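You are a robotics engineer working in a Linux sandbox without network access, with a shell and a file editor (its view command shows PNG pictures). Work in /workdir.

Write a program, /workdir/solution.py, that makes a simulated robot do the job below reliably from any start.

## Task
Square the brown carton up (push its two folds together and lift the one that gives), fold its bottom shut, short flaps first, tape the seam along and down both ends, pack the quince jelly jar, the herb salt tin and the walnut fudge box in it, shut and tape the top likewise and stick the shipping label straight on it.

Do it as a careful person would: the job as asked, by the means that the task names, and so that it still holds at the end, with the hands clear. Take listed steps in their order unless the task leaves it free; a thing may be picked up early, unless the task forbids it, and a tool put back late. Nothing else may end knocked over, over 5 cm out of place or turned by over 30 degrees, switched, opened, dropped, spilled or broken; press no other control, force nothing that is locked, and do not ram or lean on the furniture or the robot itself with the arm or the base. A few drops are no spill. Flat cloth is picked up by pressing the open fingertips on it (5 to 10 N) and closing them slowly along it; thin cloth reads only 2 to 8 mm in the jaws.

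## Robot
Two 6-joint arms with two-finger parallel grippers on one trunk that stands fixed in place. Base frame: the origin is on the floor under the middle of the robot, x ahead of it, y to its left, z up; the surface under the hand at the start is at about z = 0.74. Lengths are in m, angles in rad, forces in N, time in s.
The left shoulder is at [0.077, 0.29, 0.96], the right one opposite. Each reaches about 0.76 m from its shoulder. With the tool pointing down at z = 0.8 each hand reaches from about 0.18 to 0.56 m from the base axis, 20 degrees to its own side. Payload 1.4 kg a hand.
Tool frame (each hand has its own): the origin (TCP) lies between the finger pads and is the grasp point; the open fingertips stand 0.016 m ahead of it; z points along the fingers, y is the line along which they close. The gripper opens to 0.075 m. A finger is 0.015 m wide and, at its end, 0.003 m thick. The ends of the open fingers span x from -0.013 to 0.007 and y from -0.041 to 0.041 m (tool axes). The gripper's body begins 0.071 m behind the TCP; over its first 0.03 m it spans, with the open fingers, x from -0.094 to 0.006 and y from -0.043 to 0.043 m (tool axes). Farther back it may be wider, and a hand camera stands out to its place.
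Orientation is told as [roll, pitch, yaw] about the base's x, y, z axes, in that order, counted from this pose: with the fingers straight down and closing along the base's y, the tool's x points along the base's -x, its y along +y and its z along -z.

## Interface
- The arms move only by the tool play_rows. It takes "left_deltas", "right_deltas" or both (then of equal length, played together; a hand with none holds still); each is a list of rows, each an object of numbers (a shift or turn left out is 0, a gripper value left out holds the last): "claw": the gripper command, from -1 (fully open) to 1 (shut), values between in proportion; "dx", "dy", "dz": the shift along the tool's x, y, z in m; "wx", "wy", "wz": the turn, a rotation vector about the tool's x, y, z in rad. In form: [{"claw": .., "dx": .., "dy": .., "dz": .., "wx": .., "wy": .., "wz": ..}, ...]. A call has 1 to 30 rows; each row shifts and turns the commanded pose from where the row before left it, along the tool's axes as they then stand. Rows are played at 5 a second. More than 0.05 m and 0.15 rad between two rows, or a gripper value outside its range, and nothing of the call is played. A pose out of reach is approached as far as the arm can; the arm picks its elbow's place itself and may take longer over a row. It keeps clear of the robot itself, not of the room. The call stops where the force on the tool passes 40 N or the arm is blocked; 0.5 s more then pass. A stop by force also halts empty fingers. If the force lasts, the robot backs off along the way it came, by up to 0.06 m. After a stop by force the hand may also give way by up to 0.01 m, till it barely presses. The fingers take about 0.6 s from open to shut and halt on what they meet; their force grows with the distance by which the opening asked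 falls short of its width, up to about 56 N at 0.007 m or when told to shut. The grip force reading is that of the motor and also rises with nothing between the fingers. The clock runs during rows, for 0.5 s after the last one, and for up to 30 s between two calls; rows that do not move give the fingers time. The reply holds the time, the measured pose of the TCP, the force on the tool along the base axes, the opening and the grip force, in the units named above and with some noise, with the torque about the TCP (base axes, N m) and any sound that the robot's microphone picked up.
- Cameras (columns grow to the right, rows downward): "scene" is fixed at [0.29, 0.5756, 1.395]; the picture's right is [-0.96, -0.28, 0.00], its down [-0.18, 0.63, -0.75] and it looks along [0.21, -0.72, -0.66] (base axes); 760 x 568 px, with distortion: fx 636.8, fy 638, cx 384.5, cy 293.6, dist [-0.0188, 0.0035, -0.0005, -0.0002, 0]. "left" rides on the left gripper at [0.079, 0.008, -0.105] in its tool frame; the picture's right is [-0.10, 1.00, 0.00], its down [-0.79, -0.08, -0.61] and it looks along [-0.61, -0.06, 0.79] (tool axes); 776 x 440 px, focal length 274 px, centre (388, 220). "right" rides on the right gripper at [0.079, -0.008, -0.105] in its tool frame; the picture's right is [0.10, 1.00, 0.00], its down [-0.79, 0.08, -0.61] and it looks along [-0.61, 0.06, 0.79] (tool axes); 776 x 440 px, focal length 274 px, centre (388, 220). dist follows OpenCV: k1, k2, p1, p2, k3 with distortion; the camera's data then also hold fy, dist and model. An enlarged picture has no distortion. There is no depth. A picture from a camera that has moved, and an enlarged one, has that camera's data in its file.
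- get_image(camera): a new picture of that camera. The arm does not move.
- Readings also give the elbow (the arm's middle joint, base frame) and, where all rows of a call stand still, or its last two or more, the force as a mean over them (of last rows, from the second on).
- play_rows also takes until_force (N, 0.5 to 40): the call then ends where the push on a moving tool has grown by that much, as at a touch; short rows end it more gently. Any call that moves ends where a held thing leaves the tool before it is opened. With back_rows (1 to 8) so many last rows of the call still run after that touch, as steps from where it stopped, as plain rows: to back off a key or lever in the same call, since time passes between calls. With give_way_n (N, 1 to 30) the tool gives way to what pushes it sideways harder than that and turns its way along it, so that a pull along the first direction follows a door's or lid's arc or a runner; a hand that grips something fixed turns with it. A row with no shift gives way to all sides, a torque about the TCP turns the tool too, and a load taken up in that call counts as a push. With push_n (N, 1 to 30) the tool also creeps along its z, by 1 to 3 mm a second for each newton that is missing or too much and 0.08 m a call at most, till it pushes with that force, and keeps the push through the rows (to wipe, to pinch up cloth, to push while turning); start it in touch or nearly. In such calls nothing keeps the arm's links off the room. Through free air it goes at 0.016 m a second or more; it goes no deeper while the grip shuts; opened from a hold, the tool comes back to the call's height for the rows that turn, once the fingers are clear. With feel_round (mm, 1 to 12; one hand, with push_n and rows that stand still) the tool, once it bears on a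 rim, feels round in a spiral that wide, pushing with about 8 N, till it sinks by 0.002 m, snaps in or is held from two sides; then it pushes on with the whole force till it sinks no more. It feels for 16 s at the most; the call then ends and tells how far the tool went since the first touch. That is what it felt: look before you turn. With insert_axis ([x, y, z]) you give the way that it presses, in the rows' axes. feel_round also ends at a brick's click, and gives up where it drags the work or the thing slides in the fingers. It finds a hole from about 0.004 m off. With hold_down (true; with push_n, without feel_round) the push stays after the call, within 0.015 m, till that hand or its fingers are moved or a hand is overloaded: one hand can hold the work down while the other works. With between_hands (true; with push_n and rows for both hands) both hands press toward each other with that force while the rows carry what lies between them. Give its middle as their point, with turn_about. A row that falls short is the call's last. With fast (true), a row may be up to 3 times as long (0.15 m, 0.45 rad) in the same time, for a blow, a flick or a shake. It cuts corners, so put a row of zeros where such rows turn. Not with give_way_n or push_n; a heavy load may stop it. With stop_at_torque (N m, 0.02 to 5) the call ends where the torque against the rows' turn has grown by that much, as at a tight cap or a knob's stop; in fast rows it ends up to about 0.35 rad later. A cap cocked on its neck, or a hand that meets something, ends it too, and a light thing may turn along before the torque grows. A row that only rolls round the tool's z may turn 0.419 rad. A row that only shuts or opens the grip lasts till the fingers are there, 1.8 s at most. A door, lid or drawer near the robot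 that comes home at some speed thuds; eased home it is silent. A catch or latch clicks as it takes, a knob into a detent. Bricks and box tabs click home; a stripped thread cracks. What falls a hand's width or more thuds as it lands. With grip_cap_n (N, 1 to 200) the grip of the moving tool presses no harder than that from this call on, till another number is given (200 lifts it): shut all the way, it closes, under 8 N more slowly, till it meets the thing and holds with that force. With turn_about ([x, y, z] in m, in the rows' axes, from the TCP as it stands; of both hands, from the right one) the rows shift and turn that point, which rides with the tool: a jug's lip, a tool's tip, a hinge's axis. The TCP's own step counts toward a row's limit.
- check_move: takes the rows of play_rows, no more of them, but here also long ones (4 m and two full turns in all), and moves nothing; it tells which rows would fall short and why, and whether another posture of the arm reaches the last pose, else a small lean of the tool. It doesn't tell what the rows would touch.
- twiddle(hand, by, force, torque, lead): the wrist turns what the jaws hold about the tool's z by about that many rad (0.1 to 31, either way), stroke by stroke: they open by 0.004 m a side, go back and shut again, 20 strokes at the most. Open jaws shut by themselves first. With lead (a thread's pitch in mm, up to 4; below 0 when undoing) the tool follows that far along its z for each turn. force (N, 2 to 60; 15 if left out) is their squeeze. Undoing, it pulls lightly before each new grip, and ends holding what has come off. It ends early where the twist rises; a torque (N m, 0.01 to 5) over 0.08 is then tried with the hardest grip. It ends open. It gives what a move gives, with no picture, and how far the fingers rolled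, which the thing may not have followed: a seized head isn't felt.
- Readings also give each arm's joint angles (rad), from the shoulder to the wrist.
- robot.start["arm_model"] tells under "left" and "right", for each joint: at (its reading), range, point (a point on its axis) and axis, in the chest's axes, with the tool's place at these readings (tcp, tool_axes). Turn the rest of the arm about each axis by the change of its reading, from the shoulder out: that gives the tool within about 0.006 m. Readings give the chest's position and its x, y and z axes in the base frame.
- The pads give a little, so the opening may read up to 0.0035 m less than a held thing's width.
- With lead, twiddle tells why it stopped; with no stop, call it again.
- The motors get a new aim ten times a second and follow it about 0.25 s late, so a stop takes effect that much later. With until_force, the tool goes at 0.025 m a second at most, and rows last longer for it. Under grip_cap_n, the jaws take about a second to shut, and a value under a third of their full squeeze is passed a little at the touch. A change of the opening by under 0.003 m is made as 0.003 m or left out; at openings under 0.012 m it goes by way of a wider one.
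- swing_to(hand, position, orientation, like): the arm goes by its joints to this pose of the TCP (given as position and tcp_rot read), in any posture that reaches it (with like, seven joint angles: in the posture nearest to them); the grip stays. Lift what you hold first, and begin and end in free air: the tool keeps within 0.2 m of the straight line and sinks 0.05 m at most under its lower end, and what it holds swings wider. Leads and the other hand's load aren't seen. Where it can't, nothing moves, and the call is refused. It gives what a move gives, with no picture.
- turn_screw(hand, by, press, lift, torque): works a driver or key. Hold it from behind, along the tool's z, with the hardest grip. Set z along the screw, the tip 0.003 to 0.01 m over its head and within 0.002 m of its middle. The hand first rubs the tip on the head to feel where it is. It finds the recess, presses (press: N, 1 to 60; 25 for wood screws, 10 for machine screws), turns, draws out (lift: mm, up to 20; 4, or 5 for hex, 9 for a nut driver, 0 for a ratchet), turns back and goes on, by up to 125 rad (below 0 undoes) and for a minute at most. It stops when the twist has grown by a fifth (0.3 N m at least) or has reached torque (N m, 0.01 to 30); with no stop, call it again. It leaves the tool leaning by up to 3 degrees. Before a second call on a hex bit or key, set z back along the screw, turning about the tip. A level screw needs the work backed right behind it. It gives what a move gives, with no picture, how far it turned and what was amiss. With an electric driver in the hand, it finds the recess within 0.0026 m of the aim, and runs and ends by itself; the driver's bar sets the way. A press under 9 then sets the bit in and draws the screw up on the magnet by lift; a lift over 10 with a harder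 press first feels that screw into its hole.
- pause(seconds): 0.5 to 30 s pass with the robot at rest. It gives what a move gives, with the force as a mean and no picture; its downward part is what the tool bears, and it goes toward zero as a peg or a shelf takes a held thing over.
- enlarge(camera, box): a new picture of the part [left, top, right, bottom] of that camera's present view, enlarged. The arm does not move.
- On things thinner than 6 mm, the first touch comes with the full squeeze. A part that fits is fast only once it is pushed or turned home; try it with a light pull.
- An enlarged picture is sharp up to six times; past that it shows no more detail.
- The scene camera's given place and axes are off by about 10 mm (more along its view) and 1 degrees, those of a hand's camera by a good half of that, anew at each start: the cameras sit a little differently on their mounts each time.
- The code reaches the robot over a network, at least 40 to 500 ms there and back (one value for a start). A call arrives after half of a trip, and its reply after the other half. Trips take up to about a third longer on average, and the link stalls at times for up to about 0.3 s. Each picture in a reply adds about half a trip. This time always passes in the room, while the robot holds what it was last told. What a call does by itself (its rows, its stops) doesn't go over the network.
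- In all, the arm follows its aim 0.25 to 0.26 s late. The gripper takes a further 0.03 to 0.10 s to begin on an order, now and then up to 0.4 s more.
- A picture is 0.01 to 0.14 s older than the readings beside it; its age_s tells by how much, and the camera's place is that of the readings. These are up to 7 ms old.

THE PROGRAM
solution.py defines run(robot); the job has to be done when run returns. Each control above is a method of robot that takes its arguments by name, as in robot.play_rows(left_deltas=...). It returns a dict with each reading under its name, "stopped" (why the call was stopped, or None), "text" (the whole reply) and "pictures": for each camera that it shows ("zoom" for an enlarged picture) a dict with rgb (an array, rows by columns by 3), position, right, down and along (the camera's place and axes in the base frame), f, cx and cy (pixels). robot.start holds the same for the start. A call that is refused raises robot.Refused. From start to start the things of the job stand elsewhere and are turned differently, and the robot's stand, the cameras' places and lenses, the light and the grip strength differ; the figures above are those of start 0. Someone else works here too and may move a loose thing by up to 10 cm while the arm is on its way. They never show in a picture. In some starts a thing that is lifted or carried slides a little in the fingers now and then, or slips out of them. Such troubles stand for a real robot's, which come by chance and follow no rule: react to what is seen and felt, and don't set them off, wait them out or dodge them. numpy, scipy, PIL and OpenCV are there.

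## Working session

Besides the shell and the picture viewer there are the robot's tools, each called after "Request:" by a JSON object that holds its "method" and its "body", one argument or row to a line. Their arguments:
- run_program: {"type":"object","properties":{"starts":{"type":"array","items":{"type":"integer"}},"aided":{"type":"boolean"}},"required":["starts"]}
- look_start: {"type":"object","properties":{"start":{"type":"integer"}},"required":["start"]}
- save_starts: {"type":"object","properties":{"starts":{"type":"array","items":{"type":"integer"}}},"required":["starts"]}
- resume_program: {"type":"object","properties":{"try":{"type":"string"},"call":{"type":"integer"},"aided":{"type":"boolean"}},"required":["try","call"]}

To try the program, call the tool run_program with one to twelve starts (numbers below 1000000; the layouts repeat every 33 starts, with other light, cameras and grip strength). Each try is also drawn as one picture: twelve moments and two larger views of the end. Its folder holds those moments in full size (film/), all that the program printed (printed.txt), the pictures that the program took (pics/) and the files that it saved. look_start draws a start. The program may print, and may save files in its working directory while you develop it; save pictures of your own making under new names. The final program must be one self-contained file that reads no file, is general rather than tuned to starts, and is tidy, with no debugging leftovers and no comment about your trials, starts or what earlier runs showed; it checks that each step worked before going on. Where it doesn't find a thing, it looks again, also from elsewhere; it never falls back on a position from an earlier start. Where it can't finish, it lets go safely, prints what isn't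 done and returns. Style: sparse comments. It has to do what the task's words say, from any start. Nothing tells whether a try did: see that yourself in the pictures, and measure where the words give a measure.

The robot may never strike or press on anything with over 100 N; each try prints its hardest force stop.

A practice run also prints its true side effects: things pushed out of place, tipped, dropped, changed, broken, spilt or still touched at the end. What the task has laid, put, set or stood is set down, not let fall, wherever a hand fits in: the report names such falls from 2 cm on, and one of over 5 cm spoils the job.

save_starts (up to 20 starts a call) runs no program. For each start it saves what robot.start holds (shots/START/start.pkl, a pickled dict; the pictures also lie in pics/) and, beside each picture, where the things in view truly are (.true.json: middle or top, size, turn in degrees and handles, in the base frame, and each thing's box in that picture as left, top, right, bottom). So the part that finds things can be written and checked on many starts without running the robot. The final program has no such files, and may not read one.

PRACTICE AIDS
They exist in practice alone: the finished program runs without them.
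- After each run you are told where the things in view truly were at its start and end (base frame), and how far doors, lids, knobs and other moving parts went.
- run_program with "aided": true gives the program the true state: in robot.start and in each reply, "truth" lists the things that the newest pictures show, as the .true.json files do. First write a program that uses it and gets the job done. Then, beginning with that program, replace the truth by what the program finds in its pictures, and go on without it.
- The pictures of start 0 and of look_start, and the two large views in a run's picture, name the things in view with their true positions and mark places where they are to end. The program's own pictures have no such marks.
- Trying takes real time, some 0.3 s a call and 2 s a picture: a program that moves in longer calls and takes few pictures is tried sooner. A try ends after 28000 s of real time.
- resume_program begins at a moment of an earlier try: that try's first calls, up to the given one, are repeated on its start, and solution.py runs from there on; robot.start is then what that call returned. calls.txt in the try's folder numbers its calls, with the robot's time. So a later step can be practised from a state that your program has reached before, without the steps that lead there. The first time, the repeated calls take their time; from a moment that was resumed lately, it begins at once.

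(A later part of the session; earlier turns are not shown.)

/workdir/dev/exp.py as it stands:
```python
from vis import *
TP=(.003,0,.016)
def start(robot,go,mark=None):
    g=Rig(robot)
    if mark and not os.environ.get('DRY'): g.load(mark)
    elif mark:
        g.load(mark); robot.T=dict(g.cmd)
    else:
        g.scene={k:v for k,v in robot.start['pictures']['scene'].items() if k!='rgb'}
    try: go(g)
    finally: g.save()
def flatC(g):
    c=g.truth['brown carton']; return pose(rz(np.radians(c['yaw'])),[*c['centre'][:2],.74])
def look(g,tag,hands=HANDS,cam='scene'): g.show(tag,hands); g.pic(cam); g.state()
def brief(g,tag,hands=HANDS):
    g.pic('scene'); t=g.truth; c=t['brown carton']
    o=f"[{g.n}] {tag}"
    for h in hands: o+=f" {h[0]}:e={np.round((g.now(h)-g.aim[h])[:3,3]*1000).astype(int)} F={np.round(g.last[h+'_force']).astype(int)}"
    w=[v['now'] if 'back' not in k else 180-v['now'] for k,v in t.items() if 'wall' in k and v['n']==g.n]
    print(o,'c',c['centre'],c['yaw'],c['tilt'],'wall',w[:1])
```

Request:
{"method": "run_program", "body": {
  "starts": [3],
  "aided": true
}}

```text
start 3: the program ran to its end; ended at 58 s after 47 calls; force stops 0; side effects: parcel left is still touched; picture: runs/011_start3/film.png
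truly, at the start (base frame, m): brown carton middle [0.445, -0.167, 0.742], turned -90.0 degrees; quince jelly jar middle [0.446, 0.01, 0.777], turned -90.0 degrees; brown carton inside top [0.398, -0.167, 0.816], turned -90.0 degrees; herb salt tin middle [0.446, 0.11, 0.77], turned -90.0 degrees; walnut fudge box middle [0.317, 0.093, 0.758], turned 64.0 degrees; shipping label middle [0.559, 0.05, 0.815], turned -90.0 degrees; brown carton left bottom flap middle [0.359, -0.135, 0.748], turned to 0.0 degrees (shut 90.0, open 0.0); brown carton front bottom flap middle [0.355, -0.167, 0.742], turned to 0.0 degrees (shut 90.0, open 0.0); brown carton left wall middle [0.445, -0.135, 0.748], turned to 2.0 degrees (shut 90.0, open 0.0); brown carton back bottom flap middle [0.355, -0.312, 0.751], turned to 0.0 degrees (shut 90.0, open 0.0); brown carton right bottom flap middle [0.359, -0.345, 0.744], turned to -0.0 degrees (shut 90.0, open 0.0); brown carton back wall middle [0.445, -0.312, 0.751], turned to 178.0 degrees (shut 90.0, open 0.0); brown carton left top flap middle [0.532, -0.135, 0.748], turned to 0.0 degrees (shut 90.0, open 0.0); brown carton front top flap middle [0.536, -0.167, 0.742], turned to 0.0 degrees (shut 90.0, open 0.0); brown carton right wall middle [0.445, -0.345, 0.744], turned to 2.0 degrees (shut 90.0, open 0.0); label stand middle [0.589, 0.05, 0.777], turned -90.0 degrees
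truly, at the end (base frame, m): brown carton middle [0.456, -0.14, 0.742], turned -89.0 degrees; quince jelly jar middle [0.446, 0.01, 0.777], turned -90.0 degrees; brown carton inside top [0.409, -0.141, 0.816], turned -89.0 degrees; herb salt tin middle [0.446, 0.11, 0.77], turned -90.0 degrees; walnut fudge box middle [0.317, 0.093, 0.758], turned 64.0 degrees; shipping label middle [0.559, 0.05, 0.815], turned -90.0 degrees; brown carton left bottom flap middle [0.369, -0.109, 0.748], turned to 0.0 degrees (shut 90.0, open 0.0); brown carton left wall middle [0.455, -0.107, 0.748], turned to 2.0 degrees (shut 90.0, open 0.0); brown carton front bottom flap middle [0.366, -0.142, 0.742], turned to 0.0 degrees (shut 90.0, open 0.0); red tape gun middle [0.464, -0.54, 0.769], turned 0.0 degrees; brown carton right wall middle [0.46, -0.317, 0.744], turned to 2.0 degrees (shut 90.0, open 0.0); brown carton right bottom flap middle [0.374, -0.319, 0.744], turned to -0.1 degrees (shut 90.0, open 0.0); brown carton left top flap middle [0.541, -0.105, 0.748], turned to 0.0 degrees (shut 90.0, open 0.0); brown carton back wall middle [0.459, -0.284, 0.751], turned to 178.0 degrees (shut 90.0, open 0.0); brown carton back bottom flap middle [0.369, -0.287, 0.751], turned to 0.0 degrees (shut 90.0, open 0.0); brown carton front top flap middle [0.546, -0.138, 0.742], turned to 0.0 degrees (shut 90.0, open 0.0)
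truly, parts that move: brown carton left bottom flap turns from 90 (shut) to 0 (open) degrees: 0 at the start, 0 to 0 on the way, 0 at the end; brown carton front bottom flap turns from 90 (shut) to 0 (open) degrees: 0 at the start, 0 to 0 on the way, 0 at the end; brown carton left wall turns from 90 (shut) to 0 (open) degrees: 2 at the start, 2 to 2 on the way, 2 at the end; brown carton back bottom flap turns from 90 (shut) to 0 (open) degrees: 0 at the start, 0 to 0 on the way, 0 at the end; brown carton right bottom flap turns from 90 (shut) to 0 (open) degrees: -0 at the start, -0.1 to -0 on the way, -0.1 at the end; brown carton back wall turns from 90 (shut) to 0 (open) degrees: 178 at the start, 178 to 178 on the way, 178 at the end; brown carton left top flap turns from 90 (shut) to 0 (open) degrees: 0 at the start, 0 to 0 on the way, 0 at the end; brown carton front top flap turns from 90 (shut) to 0 (open) degrees: 0 at the start, 0 to 0 on the way, 0 at the end
[7] touch -0.002 0.005 l:e=[1 4 2] F=[-5  5  3] r:e=[-4  0 -4] F=[ 4 -2 -1] c [0.446, -0.167, 0.742] -90.0 0 wall [2.0]
[9] push l:e=[ 1 23  3] F=[-7 10  6] r:e=[ -1 -22  -4] F=[ 2 -9  0] c [0.447, -0.166, 0.742] -90.0 0 wall [2.0]
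[11] lift l:e=[ 1 23  3] F=[-6 10  6] r:e=[  5 -22  -8] F=[ 0 -5 -2] c [0.449, -0.165, 0.746] -89.0 3 wall [2.0]
[14] off l:e=[ 0 -2 -3] F=[ 4 -3 -1] r:e=[-1 -2  0] F=[-4  4  1] c [0.448, -0.167, 0.742] -90.0 0 wall [2.0]
[18] touch -0.002 0.008 l:e=[0 3 2] F=[-4  5  3] r:e=[-4  0 -5] F=[ 4 -3 -1] c [0.448, -0.166, 0.742] -90.0 0 wall [2.0]
[20] push l:e=[ 1 24  3] F=[-5 10  5] r:e=[  0 -22  -4] F=[ 2 -8 -1] c [0.449, -0.165, 0.742] -89.0 0 wall [2.0]
[22] lift l:e=[ 1 24  3] F=[-5 10  5] r:e=[  5 -22  -7] F=[ 0 -4 -4] c [0.451, -0.165, 0.747] -88.0 3 wall [2.0]
[25] off l:e=[-2 -1 -4] F=[ 4 -5 -2] r:e=[-1 -2  0] F=[-5  4  2] c [0.45, -0.166, 0.742] -89.0 0 wall [2.0]
[29] touch 0.001 0.007 l:e=[0 1 0] F=[-4  5  0] r:e=[-3  0 -4] F=[ 4 -4 -1] c [0.45, -0.165, 0.742] -89.0 0 wall [2.0]
[31] push l:e=[ 0 21  2] F=[-5  9  4] r:e=[  1 -21  -5] F=[ 3 -8  0] c [0.452, -0.164, 0.742] -88.0 0 wall [2.0]
[33] lift l:e=[ 0 21  2] F=[-6  9  5] r:e=[  6 -21  -8] F=[-1 -3 -3] c [0.453, -0.163, 0.747] -88.0 3 wall [2.0]
[36] off l:e=[-3 -1 -4] F=[ 4 -4 -2] r:e=[-1 -2 -1] F=[-5  4  1] c [0.452, -0.164, 0.742] -88.0 0 wall [2.0]
[40] touch -0.001 0.004 l:e=[1 1 1] F=[-5  4  2] r:e=[-2  0 -3] F=[ 4 -4 -1] c [0.452, -0.164, 0.742] -88.0 0 wall [2.0]
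[42] push l:e=[ 0 22  2] F=[-5 10  5] r:e=[ -1 -23  -3] F=[ 3 -8  1] c [0.452, -0.164, 0.742] -88.0 0 wall [2.0]
[44] lift l:e=[-4  7 -8] F=[ 0  0 -3] r:e=[ 4 -4 -2] F=[ 2 -3 -1] c [0.455, -0.142, 0.742] -88.0 0 wall [2.0]
[47] off l:e=[  0 -10   3] F=[ 3 -5  0] r:e=[0 0 0] F=[-6  3  1] c [0.456, -0.14, 0.742] -89.0 0 wall [2.0]
```

```bash
cd /workdir && ls runs dev tmp && cat solution.py
```

```text
dev:
__pycache__
cal3.pkl
dry.py
exp.py
kin.py
mot.py
vis.py

runs:
003_start2
004_start3
005_start3
006_start3
007_start3
008_start3
009_start3
010_start3
011_start3

tmp:
a.png
b.png
ba.py
carve.py
carve2.py
fit.py
mont.py
t1.py
t2.py
t3.py
t4.py
t5.py
import sys; sys.path.insert(0,'/workdir/dev')
from exp import *
def run(robot): start(robot,go)
def go(g):
    C=flatC(g)
    def L(x,y,z): return C@tool([.45,.25,-1],[-.7,-.7,0],[x,y,z],TP)
    def R(x,y,z,a=.5): return C@tool([-a,.1,-1],[0,-1,0],[x,y,z],TP)
    g.home('left',pose(DOWN,[.33,.1,.95])); g.home('right',pose(DOWN,[.33,-.25,.95]))
    y=-.035
    g.jmove(left=L(-.118,y,.1),right=R(.268,y,.1),claws={'left':1,'right':1})
    for zl,zr,lift in ((-.002,.005,'r'),(-.002,.008,'r'),(0.001,.007,'r'),(-.001,.004,'l')):
        g.move(left=L(-.118,y,.015),right=R(.265,y,.02))
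        g.move(left=L(-.114,y,zl),right=R(.258,y,zr),v=.008)
        g.move(left=L(-.109,y,zl),right=R(.25,y,zr),v=.005); brief(g,f'touch {zl} {zr}')
        g.move(left=L(-.085,y,zl),right=R(.225,y,zr),v=.008); brief(g,'push')
        if lift=='r': g.move(right=R(.225,y,zr+.02),v=.008)
        else: g.move(left=L(-.085,y,zl+.025),v=.008)
        brief(g,'lift')
        g.move(left=L(-.109,y,zl+.002),right=R(.25,y,zr),v=.008)
        g.move(left=L(-.118,y,.005),right=R(.265,y,.01),v=.008); brief(g,'off'); C=flatC(g)
```

```bash
cd /workdir && cat dev/kin.py dev/mot.py dev/exp.py dev/dry.py
```

```text
import numpy as np
from scipy.spatial.transform import Rotation
SIDE = {'left': -1.0, 'right': 1.0}
LO = np.array([-2.583, -1.536, 0.035, -1.536, 0.035, -2.059])
HI = np.array([3.019, 2.059, 3.054, 1.536, 3.107, 2.059])
UPPER, FORE, BEND, WRIST = 0.264, 0.2523, 0.2402, 0.0737
TIP = np.array([0.0442, 0.0, 0.1665])
DOWN = np.diag([-1.0, 1.0, -1.0])
def rx(a):
    c, s = np.cos(a), np.sin(a); return np.array([[1, 0, 0], [0, c, -s], [0, s, c]])
def ry(a):
    c, s = np.cos(a), np.sin(a); return np.array([[c, 0, s], [0, 1, 0], [-s, 0, c]])
def rz(a):
    c, s = np.cos(a), np.sin(a); return np.array([[c, -s, 0], [s, c, 0], [0, 0, 1]])
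def rotv(v): return Rotation.from_rotvec(v).as_matrix()
def logr(R): return Rotation.from_matrix(R).as_rotvec()
def pose(R, p):
    T = np.eye(4); T[:3, :3] = R; T[:3, 3] = p; return T
def inv(T): return pose(T[:3, :3].T, -T[:3, :3].T @ T[:3, 3])
def rpy(r): return rz(r[2]) @ ry(r[1]) @ rx(r[0]) @ DOWN
def chain(hand, q):
    s = SIDE[hand]
    H = rz(s * q[0]); base = np.array([0.06, -0.3 * s, 0.96])
    sh = base + H[:, 0] * 0.02
    el = sh + H @ ry(q[1])[:, 2] * UPPER
    wr = el + H @ ry(q[1] + q[2] - BEND)[:, 2] * FORE
    F = H @ ry(q[1] + q[2] + q[3])
    p6 = wr + F[:, 2] * WRIST
    R = F @ rx(s * (q[4] - np.pi / 2)) @ rz(s * q[5])
    axes = np.array([[0, 0, s], H[:, 1], H[:, 1], H[:, 1], s * F[:, 0], s * R[:, 2]])
    return pose(R, p6 + R @ TIP), np.array([base, sh, el, wr, p6, p6]), axes
def fk(hand, q): return chain(hand, q)[0]
def jac(hand, q):
    T, pts, ax = chain(hand, q)
    return np.vstack([np.cross(ax, T[:3, 3] - pts).T, ax.T])
def ik(hand, T):
    s = SIDE[hand]; R = T[:3, :3]
    d = T[:3, 3] - R @ TIP - np.array([0.06, -0.3 * s, 0.96])
    psi = np.arctan2(d[1], d[0])
    Q = rz(-psi) @ R
    a = np.arcsin(np.clip(-Q[1, 2], -1, 1)); th = np.arctan2(Q[0, 2], Q[2, 2])
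    if th < -0.8: th += 2 * np.pi
    M = rx(-a) @ ry(-th) @ Q
    r = np.hypot(d[0], d[1]) - 0.02 - WRIST * np.sin(th); z = d[2] - WRIST * np.cos(th)
    L = np.hypot(r, z)
    b = np.arccos(np.clip((L * L - UPPER ** 2 - FORE ** 2) / (2 * UPPER * FORE), -1, 1))
    q2 = np.arctan2(r, z) - np.arctan2(FORE * np.sin(b), UPPER + FORE * np.cos(b))
    q = np.array([s * psi, q2, b + BEND, th - q2 - b - BEND, s * a + np.pi / 2, s * np.arctan2(M[1, 0], M[0, 0])])
    margin = min((q - LO).min(), (HI - q).min(), (UPPER + FORE - L) * 10)
    return q, margin
import numpy as np, pickle, os
from kin import *
np.set_printoptions(precision=4,suppress=True,linewidth=220)
HANDS=('left','right')
FRIC=np.array([.005,.019,.016,.012,.011,.009])
_x=pickle.load(open('/workdir/dev/cal3.pkl','rb'))
CAL3={h:(_x[k:k+6],_x[k+6:k+9],_x[k+9:k+12]) for h,k in (('left',0),('right',12))}
def between(A,B,t):
    return pose(A[:3,:3]@rotv(logr(A[:3,:3].T@B[:3,:3])*t), A[:3,3]+(B[:3,3]-A[:3,3])*t)
def gap(A,B): return np.linalg.norm(A[:3,3]-B[:3,3]), np.linalg.norm(logr(A[:3,:3].T@B[:3,:3]))
def tool(z,x,p,at=(0,0,0)):
    z=np.array(z,float); z/=np.linalg.norm(z); x=np.array(x,float); x=x-z*(x@z); x/=np.linalg.norm(x)
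    R=np.c_[x,np.cross(z,x),z]
    return pose(R,np.array(p,float)-R@np.array(at,float))
def tr(x=0,y=0,z=0): return pose(np.eye(3),[x,y,z])
def rot(R): return pose(R,[0,0,0])
def pt(T,p): return np.asarray(p,float)@T[:3,:3].T+T[:3,3]
def camT(p):
    u,_,v=np.linalg.svd(np.c_[p['right'],p['down'],p['along']]); return pose(u@v,p['position'])
class Rig:
    def __init__(s,robot,cal=CAL3):
        s.robot=robot; s.n=0; s.log=[]; s.shots=[]
        s.last=robot.start; s.truth={}
        s.note(robot.start)
        s.off={h:cal[h][0] for h in HANDS}; s.mnt={h:pose(rotv(cal[h][2]),cal[h][1]) for h in HANDS}
        s.cmd={};s.aim={};s.lag={};s.bias={};s.extra={}
        if 'left_position' in robot.start:
            for h in HANDS: s.sync(h)
    def sync(s,h):
        s.cmd[h]=s.read(h); s.aim[h]=s.now(h); s.lag[h]=np.zeros(6); s.bias[h]=np.zeros(6); s.extra[h]=np.zeros(6)
    def note(s,r):
        for t in r.get('truth',[]): s.truth[t['name'].replace('brown carton ','')]=dict(t,n=s.n)
        if 'left_position' in r: s.last=r
    def call(s,name,**k):
        r=getattr(s.robot,name)(**k); s.n+=1; s.note(r); return r
    def read(s,h): return pose(rpy(s.last[h+'_tcp_rot']),s.last[h+'_position'])
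    def q(s,h): return ik(h,s.read(h))[0]+s.off[h]
    def now(s,h): return fk(h,s.q(h))
    def rec(s,tag):
        s.log.append(dict(n=s.n,tag=tag,cmd=dict(s.cmd),aim=dict(s.aim),lag=dict(s.lag),r={k:v for k,v in s.last.items() if k not in('pictures','text','truth','arm_model')}))
    def rows(s,h,T,comp):
        q=ik(h,T)[0]; d=q-ik(h,s.aim[h])[0]; s.aim[h]=T
        s.lag[h]=np.clip(s.lag[h]+d/.002,-1,1); s.extra[h]=s.extra[h]*np.exp(-np.abs(d)/.05)
        C=fk(h,q-s.off[h]+s.lag[h]*FRIC*comp+s.bias[h]+s.extra[h]); D=inv(s.cmd[h])@C
        v=np.r_[D[:3,3],logr(D[:3,:3])]; k=max(1,np.linalg.norm(v[:3])/.0499,np.linalg.norm(v[3:])/.1499); v/=k
        s.cmd[h]=s.cmd[h]@pose(rotv(v[3:]),v[:3])
        return dict(zip(('dx','dy','dz','wx','wy','wz'),map(float,v)))
    def play(s,paths,claws={},comp=1.0,**opt):
        n=max(len(p) for p in paths.values())
        for a in range(0,n,30):
            rows={}
            for h,p in paths.items():
                out=[]
                for i in range(a,min(n,a+30)):
                    row=s.rows(h,p[min(i,len(p)-1)],comp)
                    if h in claws: row['claw']=float(claws[h])
                    out.append(row)
                rows[h+'_deltas']=out
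            r=s.call('play_rows',**rows,**opt)
            s.rec('play')
            if r['stopped']:
                print('STOP',s.n,r['stopped'])
                for h in paths: s.sync(h)
                return r['stopped']
    def timed(s,P,v,w,ease=True):
        c=np.r_[0,np.cumsum([max(d/v,a/w,1e-6) for d,a in map(gap,P,P[1:])])]
        for n in range(1,999):
            k=np.arange(n); sp=np.minimum(1,np.minimum((k+1)/2,(n-k)**1.5/8)) if ease else np.ones(n)
            if sp.sum()>=c[-1] or (n>=3 and c[-1]<.3): break
        u=np.interp(np.cumsum(sp)/sp.sum()*c[-1],c,np.arange(len(c)))
        return [between(P[min(int(t),len(P)-2)],P[min(int(t),len(P)-2)+1],t-min(int(t),len(P)-2)) for t in u]
    def line(s,h,goals,v=0.035,w=0.11): return s.timed([s.aim[h]]+goals,v,w)
    def jline(s,h,B,v=0.04,w=0.12):
        qa,_=ik(h,s.aim[h]); qb,m=ik(h,B)
        assert m>0,(h,qb,m)
        return s.timed([fk(h,qa+(qb-qa)*t) for t in np.linspace(0,1,30)],v,w)
    def home(s,h,T):
        C=fk(h,ik(h,T)[0]-s.off[h])
        s.call('swing_to',hand=h,position=C[:3,3].tolist(),orientation=Rotation.from_matrix(C[:3,:3]@DOWN).as_euler('xyz').tolist())
        s.sync(h); s.cmd[h]=C; s.aim[h]=T
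    def move(s,v=0.035,w=0.11,claws={},opt={},**goals):
        paths={h:s.line(h,g if isinstance(g,list) else [g],v,w) for h,g in goals.items()}
        for h,p in paths.items():
            m=[ik(h,T)[1] for T in p]
            assert min(m)>0,('UNREACHABLE',h,min(m),ik(h,p[np.argmin(m)])[0],p[np.argmin(m)][:3,3])
        return s.play(paths,claws,**opt)
    def jmove(s,claws={},**goals):
        return s.play({h:s.jline(h,g) for h,g in goals.items()},claws)
    def trim(s,*hands,n=2,tol=.002):
        for i in range(n):
            hs=[h for h in hands if gap(s.now(h),s.aim[h])[0]>tol or gap(s.now(h),s.aim[h])[1]>.015]
            if not hs: return
            for h in hs:
                e=ik(h,s.aim[h])[0]-s.q(h); big=np.abs(e)>.002; same=np.sign(e)*s.lag[h]>.9
                s.extra[h]=np.where(big,np.where(same,s.extra[h]+e,0),s.extra[h]); s.lag[h]=np.where(big,np.sign(e),s.lag[h])
            s.play({h:[s.aim[h]]*2 for h in hs})
    def grip(s,h,c,**opt): return s.play({h:[s.aim[h]]},{h:c},**opt)
    def shot(s,cam,p):
        p=dict(p); T=camT(p)
        if cam!='scene': T=s.now(cam)@s.mnt[cam]@inv(s.read(cam))@T
        p['T']=T; p['cam']=cam; p['n']=s.n; p['hands']={h:s.now(h) for h in HANDS}; p['truth']={k:v for k,v in s.truth.items() if v['n']==s.n}
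        s.shots.append(p); return p
    def pic(s,cam): return s.shot(cam,s.call('get_image',camera=cam)['pictures'][cam])
    def zoom(s,cam,box): return s.shot(cam,s.call('enlarge',camera=cam,box=[int(b) for b in box])['pictures']['zoom'])
    def zoomat(s,P,size):
        p=s.scene; X=pt(inv(camT(p)),P); u=X[:2]/X[2]*p['f']+[p['cx'],p['cy']]; w=size/X[2]*p['f']/2
        u=np.clip(u,[w,w*.75],[760-w,568-w*.75])
        return s.zoom('scene',[u[0]-w,u[1]-w*.75,u[0]+w,u[1]+w*.75])
    def show(s,tag,hands=HANDS):
        o=f'[{s.n}] {tag}'
        for h in hands:
            T=s.now(h); C=s.aim[h]
            o+=f' | {h[0]} p={T[:3,3].round(3)} e={np.round((T[:3,3]-C[:3,3])*1000).astype(int)} er={np.round(np.degrees(logr(T[:3,:3]@C[:3,:3].T))).astype(int)} F={np.round(s.last[h+"_force"]).astype(int)} w={s.last[h+"_width"]}'
        print(o)
    def state(s):
        o=''
        for k,t in s.truth.items():
            if t['n']==s.n:
                if 'now' in t: o+=f" {''.join(w[0] for w in k.split())}={t['now']:.0f}"
                elif k in('brown carton','red tape gun'): o+=f" {k[-6:]}={t['centre']},y{t['yaw']:.0f},t{t['tilt']}"
        print('    ',o)
    def save(s,name='log'):
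        pickle.dump((s.log,s.shots),open(name+'.pkl','wb'))
    def mark(s,name):
        d={k:v for k,v in s.__dict__.items() if k not in('robot','log','last','shots')}
        d['last']={k:v for k,v in s.last.items() if k!='pictures'}
        pickle.dump(d,open(f'mark_{name}.pkl','wb')); print('MARK',name,'call',s.n)
    def load(s,path):
        s.__dict__.update(pickle.load(open(path,'rb')))
from vis import *
TP=(.003,0,.016)
def start(robot,go,mark=None):
    g=Rig(robot)
    if mark and not os.environ.get('DRY'): g.load(mark)
    elif mark:
        g.load(mark); robot.T=dict(g.cmd)
    else:
        g.scene={k:v for k,v in robot.start['pictures']['scene'].items() if k!='rgb'}
    try: go(g)
    finally: g.save()
def flatC(g):
    c=g.truth['brown carton']; return pose(rz(np.radians(c['yaw'])),[*c['centre'][:2],.74])
def look(g,tag,hands=HANDS,cam='scene'): g.show(tag,hands); g.pic(cam); g.state()
def brief(g,tag,hands=HANDS):
    g.pic('scene'); t=g.truth; c=t['brown carton']
    o=f"[{g.n}] {tag}"
    for h in hands: o+=f" {h[0]}:e={np.round((g.now(h)-g.aim[h])[:3,3]*1000).astype(int)} F={np.round(g.last[h+'_force']).astype(int)}"
    w=[v['now'] if 'back' not in k else 180-v['now'] for k,v in t.items() if 'wall' in k and v['n']==g.n]
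    print(o,'c',c['centre'],c['yaw'],c['tilt'],'wall',w[:1])
"""dry run: python3 dev/dry.py START  (kinematic dummy, blank pictures)"""
import sys,os,json,pickle,runpy; sys.path.insert(0,'/workdir/dev')
from kin import *
class Dummy:
    class Refused(Exception): pass
    def __init__(s,n):
        s.start=pickle.load(open(f'/workdir/shots/{n}/start.pkl','rb')); T={}
        for c in ['scene','left','right']:
            for t in json.load(open(f'/workdir/shots/{n}/pics/000_{c}.true.json'))['things']: T[t['name']]=t
        s.start['truth']=list(T.values())
        s.T={h:pose(rpy(s.start[h+'_tcp_rot']),s.start[h+'_position']) for h in SIDE}; s.t=0; s.w={h:.075 for h in SIDE}
        s.X={}
        for h in SIDE:
            p=s.start['pictures'][h]; s.X[h]=inv(s.T[h])@pose(np.c_[p['right'],p['down'],p['along']],p['position'])
    def reply(s):
        r=dict(stopped=None,text='',time=round(s.t,1),pictures={})
        for h in SIDE:
            r[h+'_position']=list(s.T[h][:3,3]); r[h+'_tcp_rot']=list(Rotation.from_matrix(s.T[h][:3,:3]@DOWN).as_euler('xyz'))
            r[h+'_force']=[0,0,0]; r[h+'_moment']=[0,0,0]; r[h+'_width']=s.w[h]; r[h+'_grip_force']=0
        return r
    def play_rows(s,left_deltas=None,right_deltas=None,**k):
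        for h,rows in (('left',left_deltas),('right',right_deltas)):
            for r in rows or []:
                v=np.array([r.get(k,0) for k in ('dx','dy','dz','wx','wy','wz')]); s.T[h]=s.T[h]@pose(rotv(v[3:]),v[:3])
                if 'claw' in r: s.w[h]=round((1-r['claw'])*.0375,4)
        s.t+=.7+.2*len(left_deltas or right_deltas); return s.reply()
    def swing_to(s,hand,position,orientation): s.T[hand]=pose(rpy(orientation),position); s.t+=2; return s.reply()
    def pause(s,seconds): s.t+=seconds; return s.reply()
    def get_image(s,camera):
        p=dict(s.start['pictures'][camera])
        if camera in SIDE:
            C=s.T[camera]@s.X[camera]; p.update(position=C[:3,3],right=C[:3,0],down=C[:3,1],along=C[:3,2])
        return dict(stopped=None,pictures={camera:p})
    def enlarge(s,camera,box): return dict(stopped=None,pictures={'zoom':s.get_image(camera)['pictures'][camera]})
if __name__=='__main__':
    os.makedirs('/tmp/dry',exist_ok=True); os.chdir('/tmp/dry'); os.environ['DRY']='1'
    d=Dummy(int(sys.argv[1])); runpy.run_path('/workdir/solution.py')['run'](d); print('dry ok',d.t)
```

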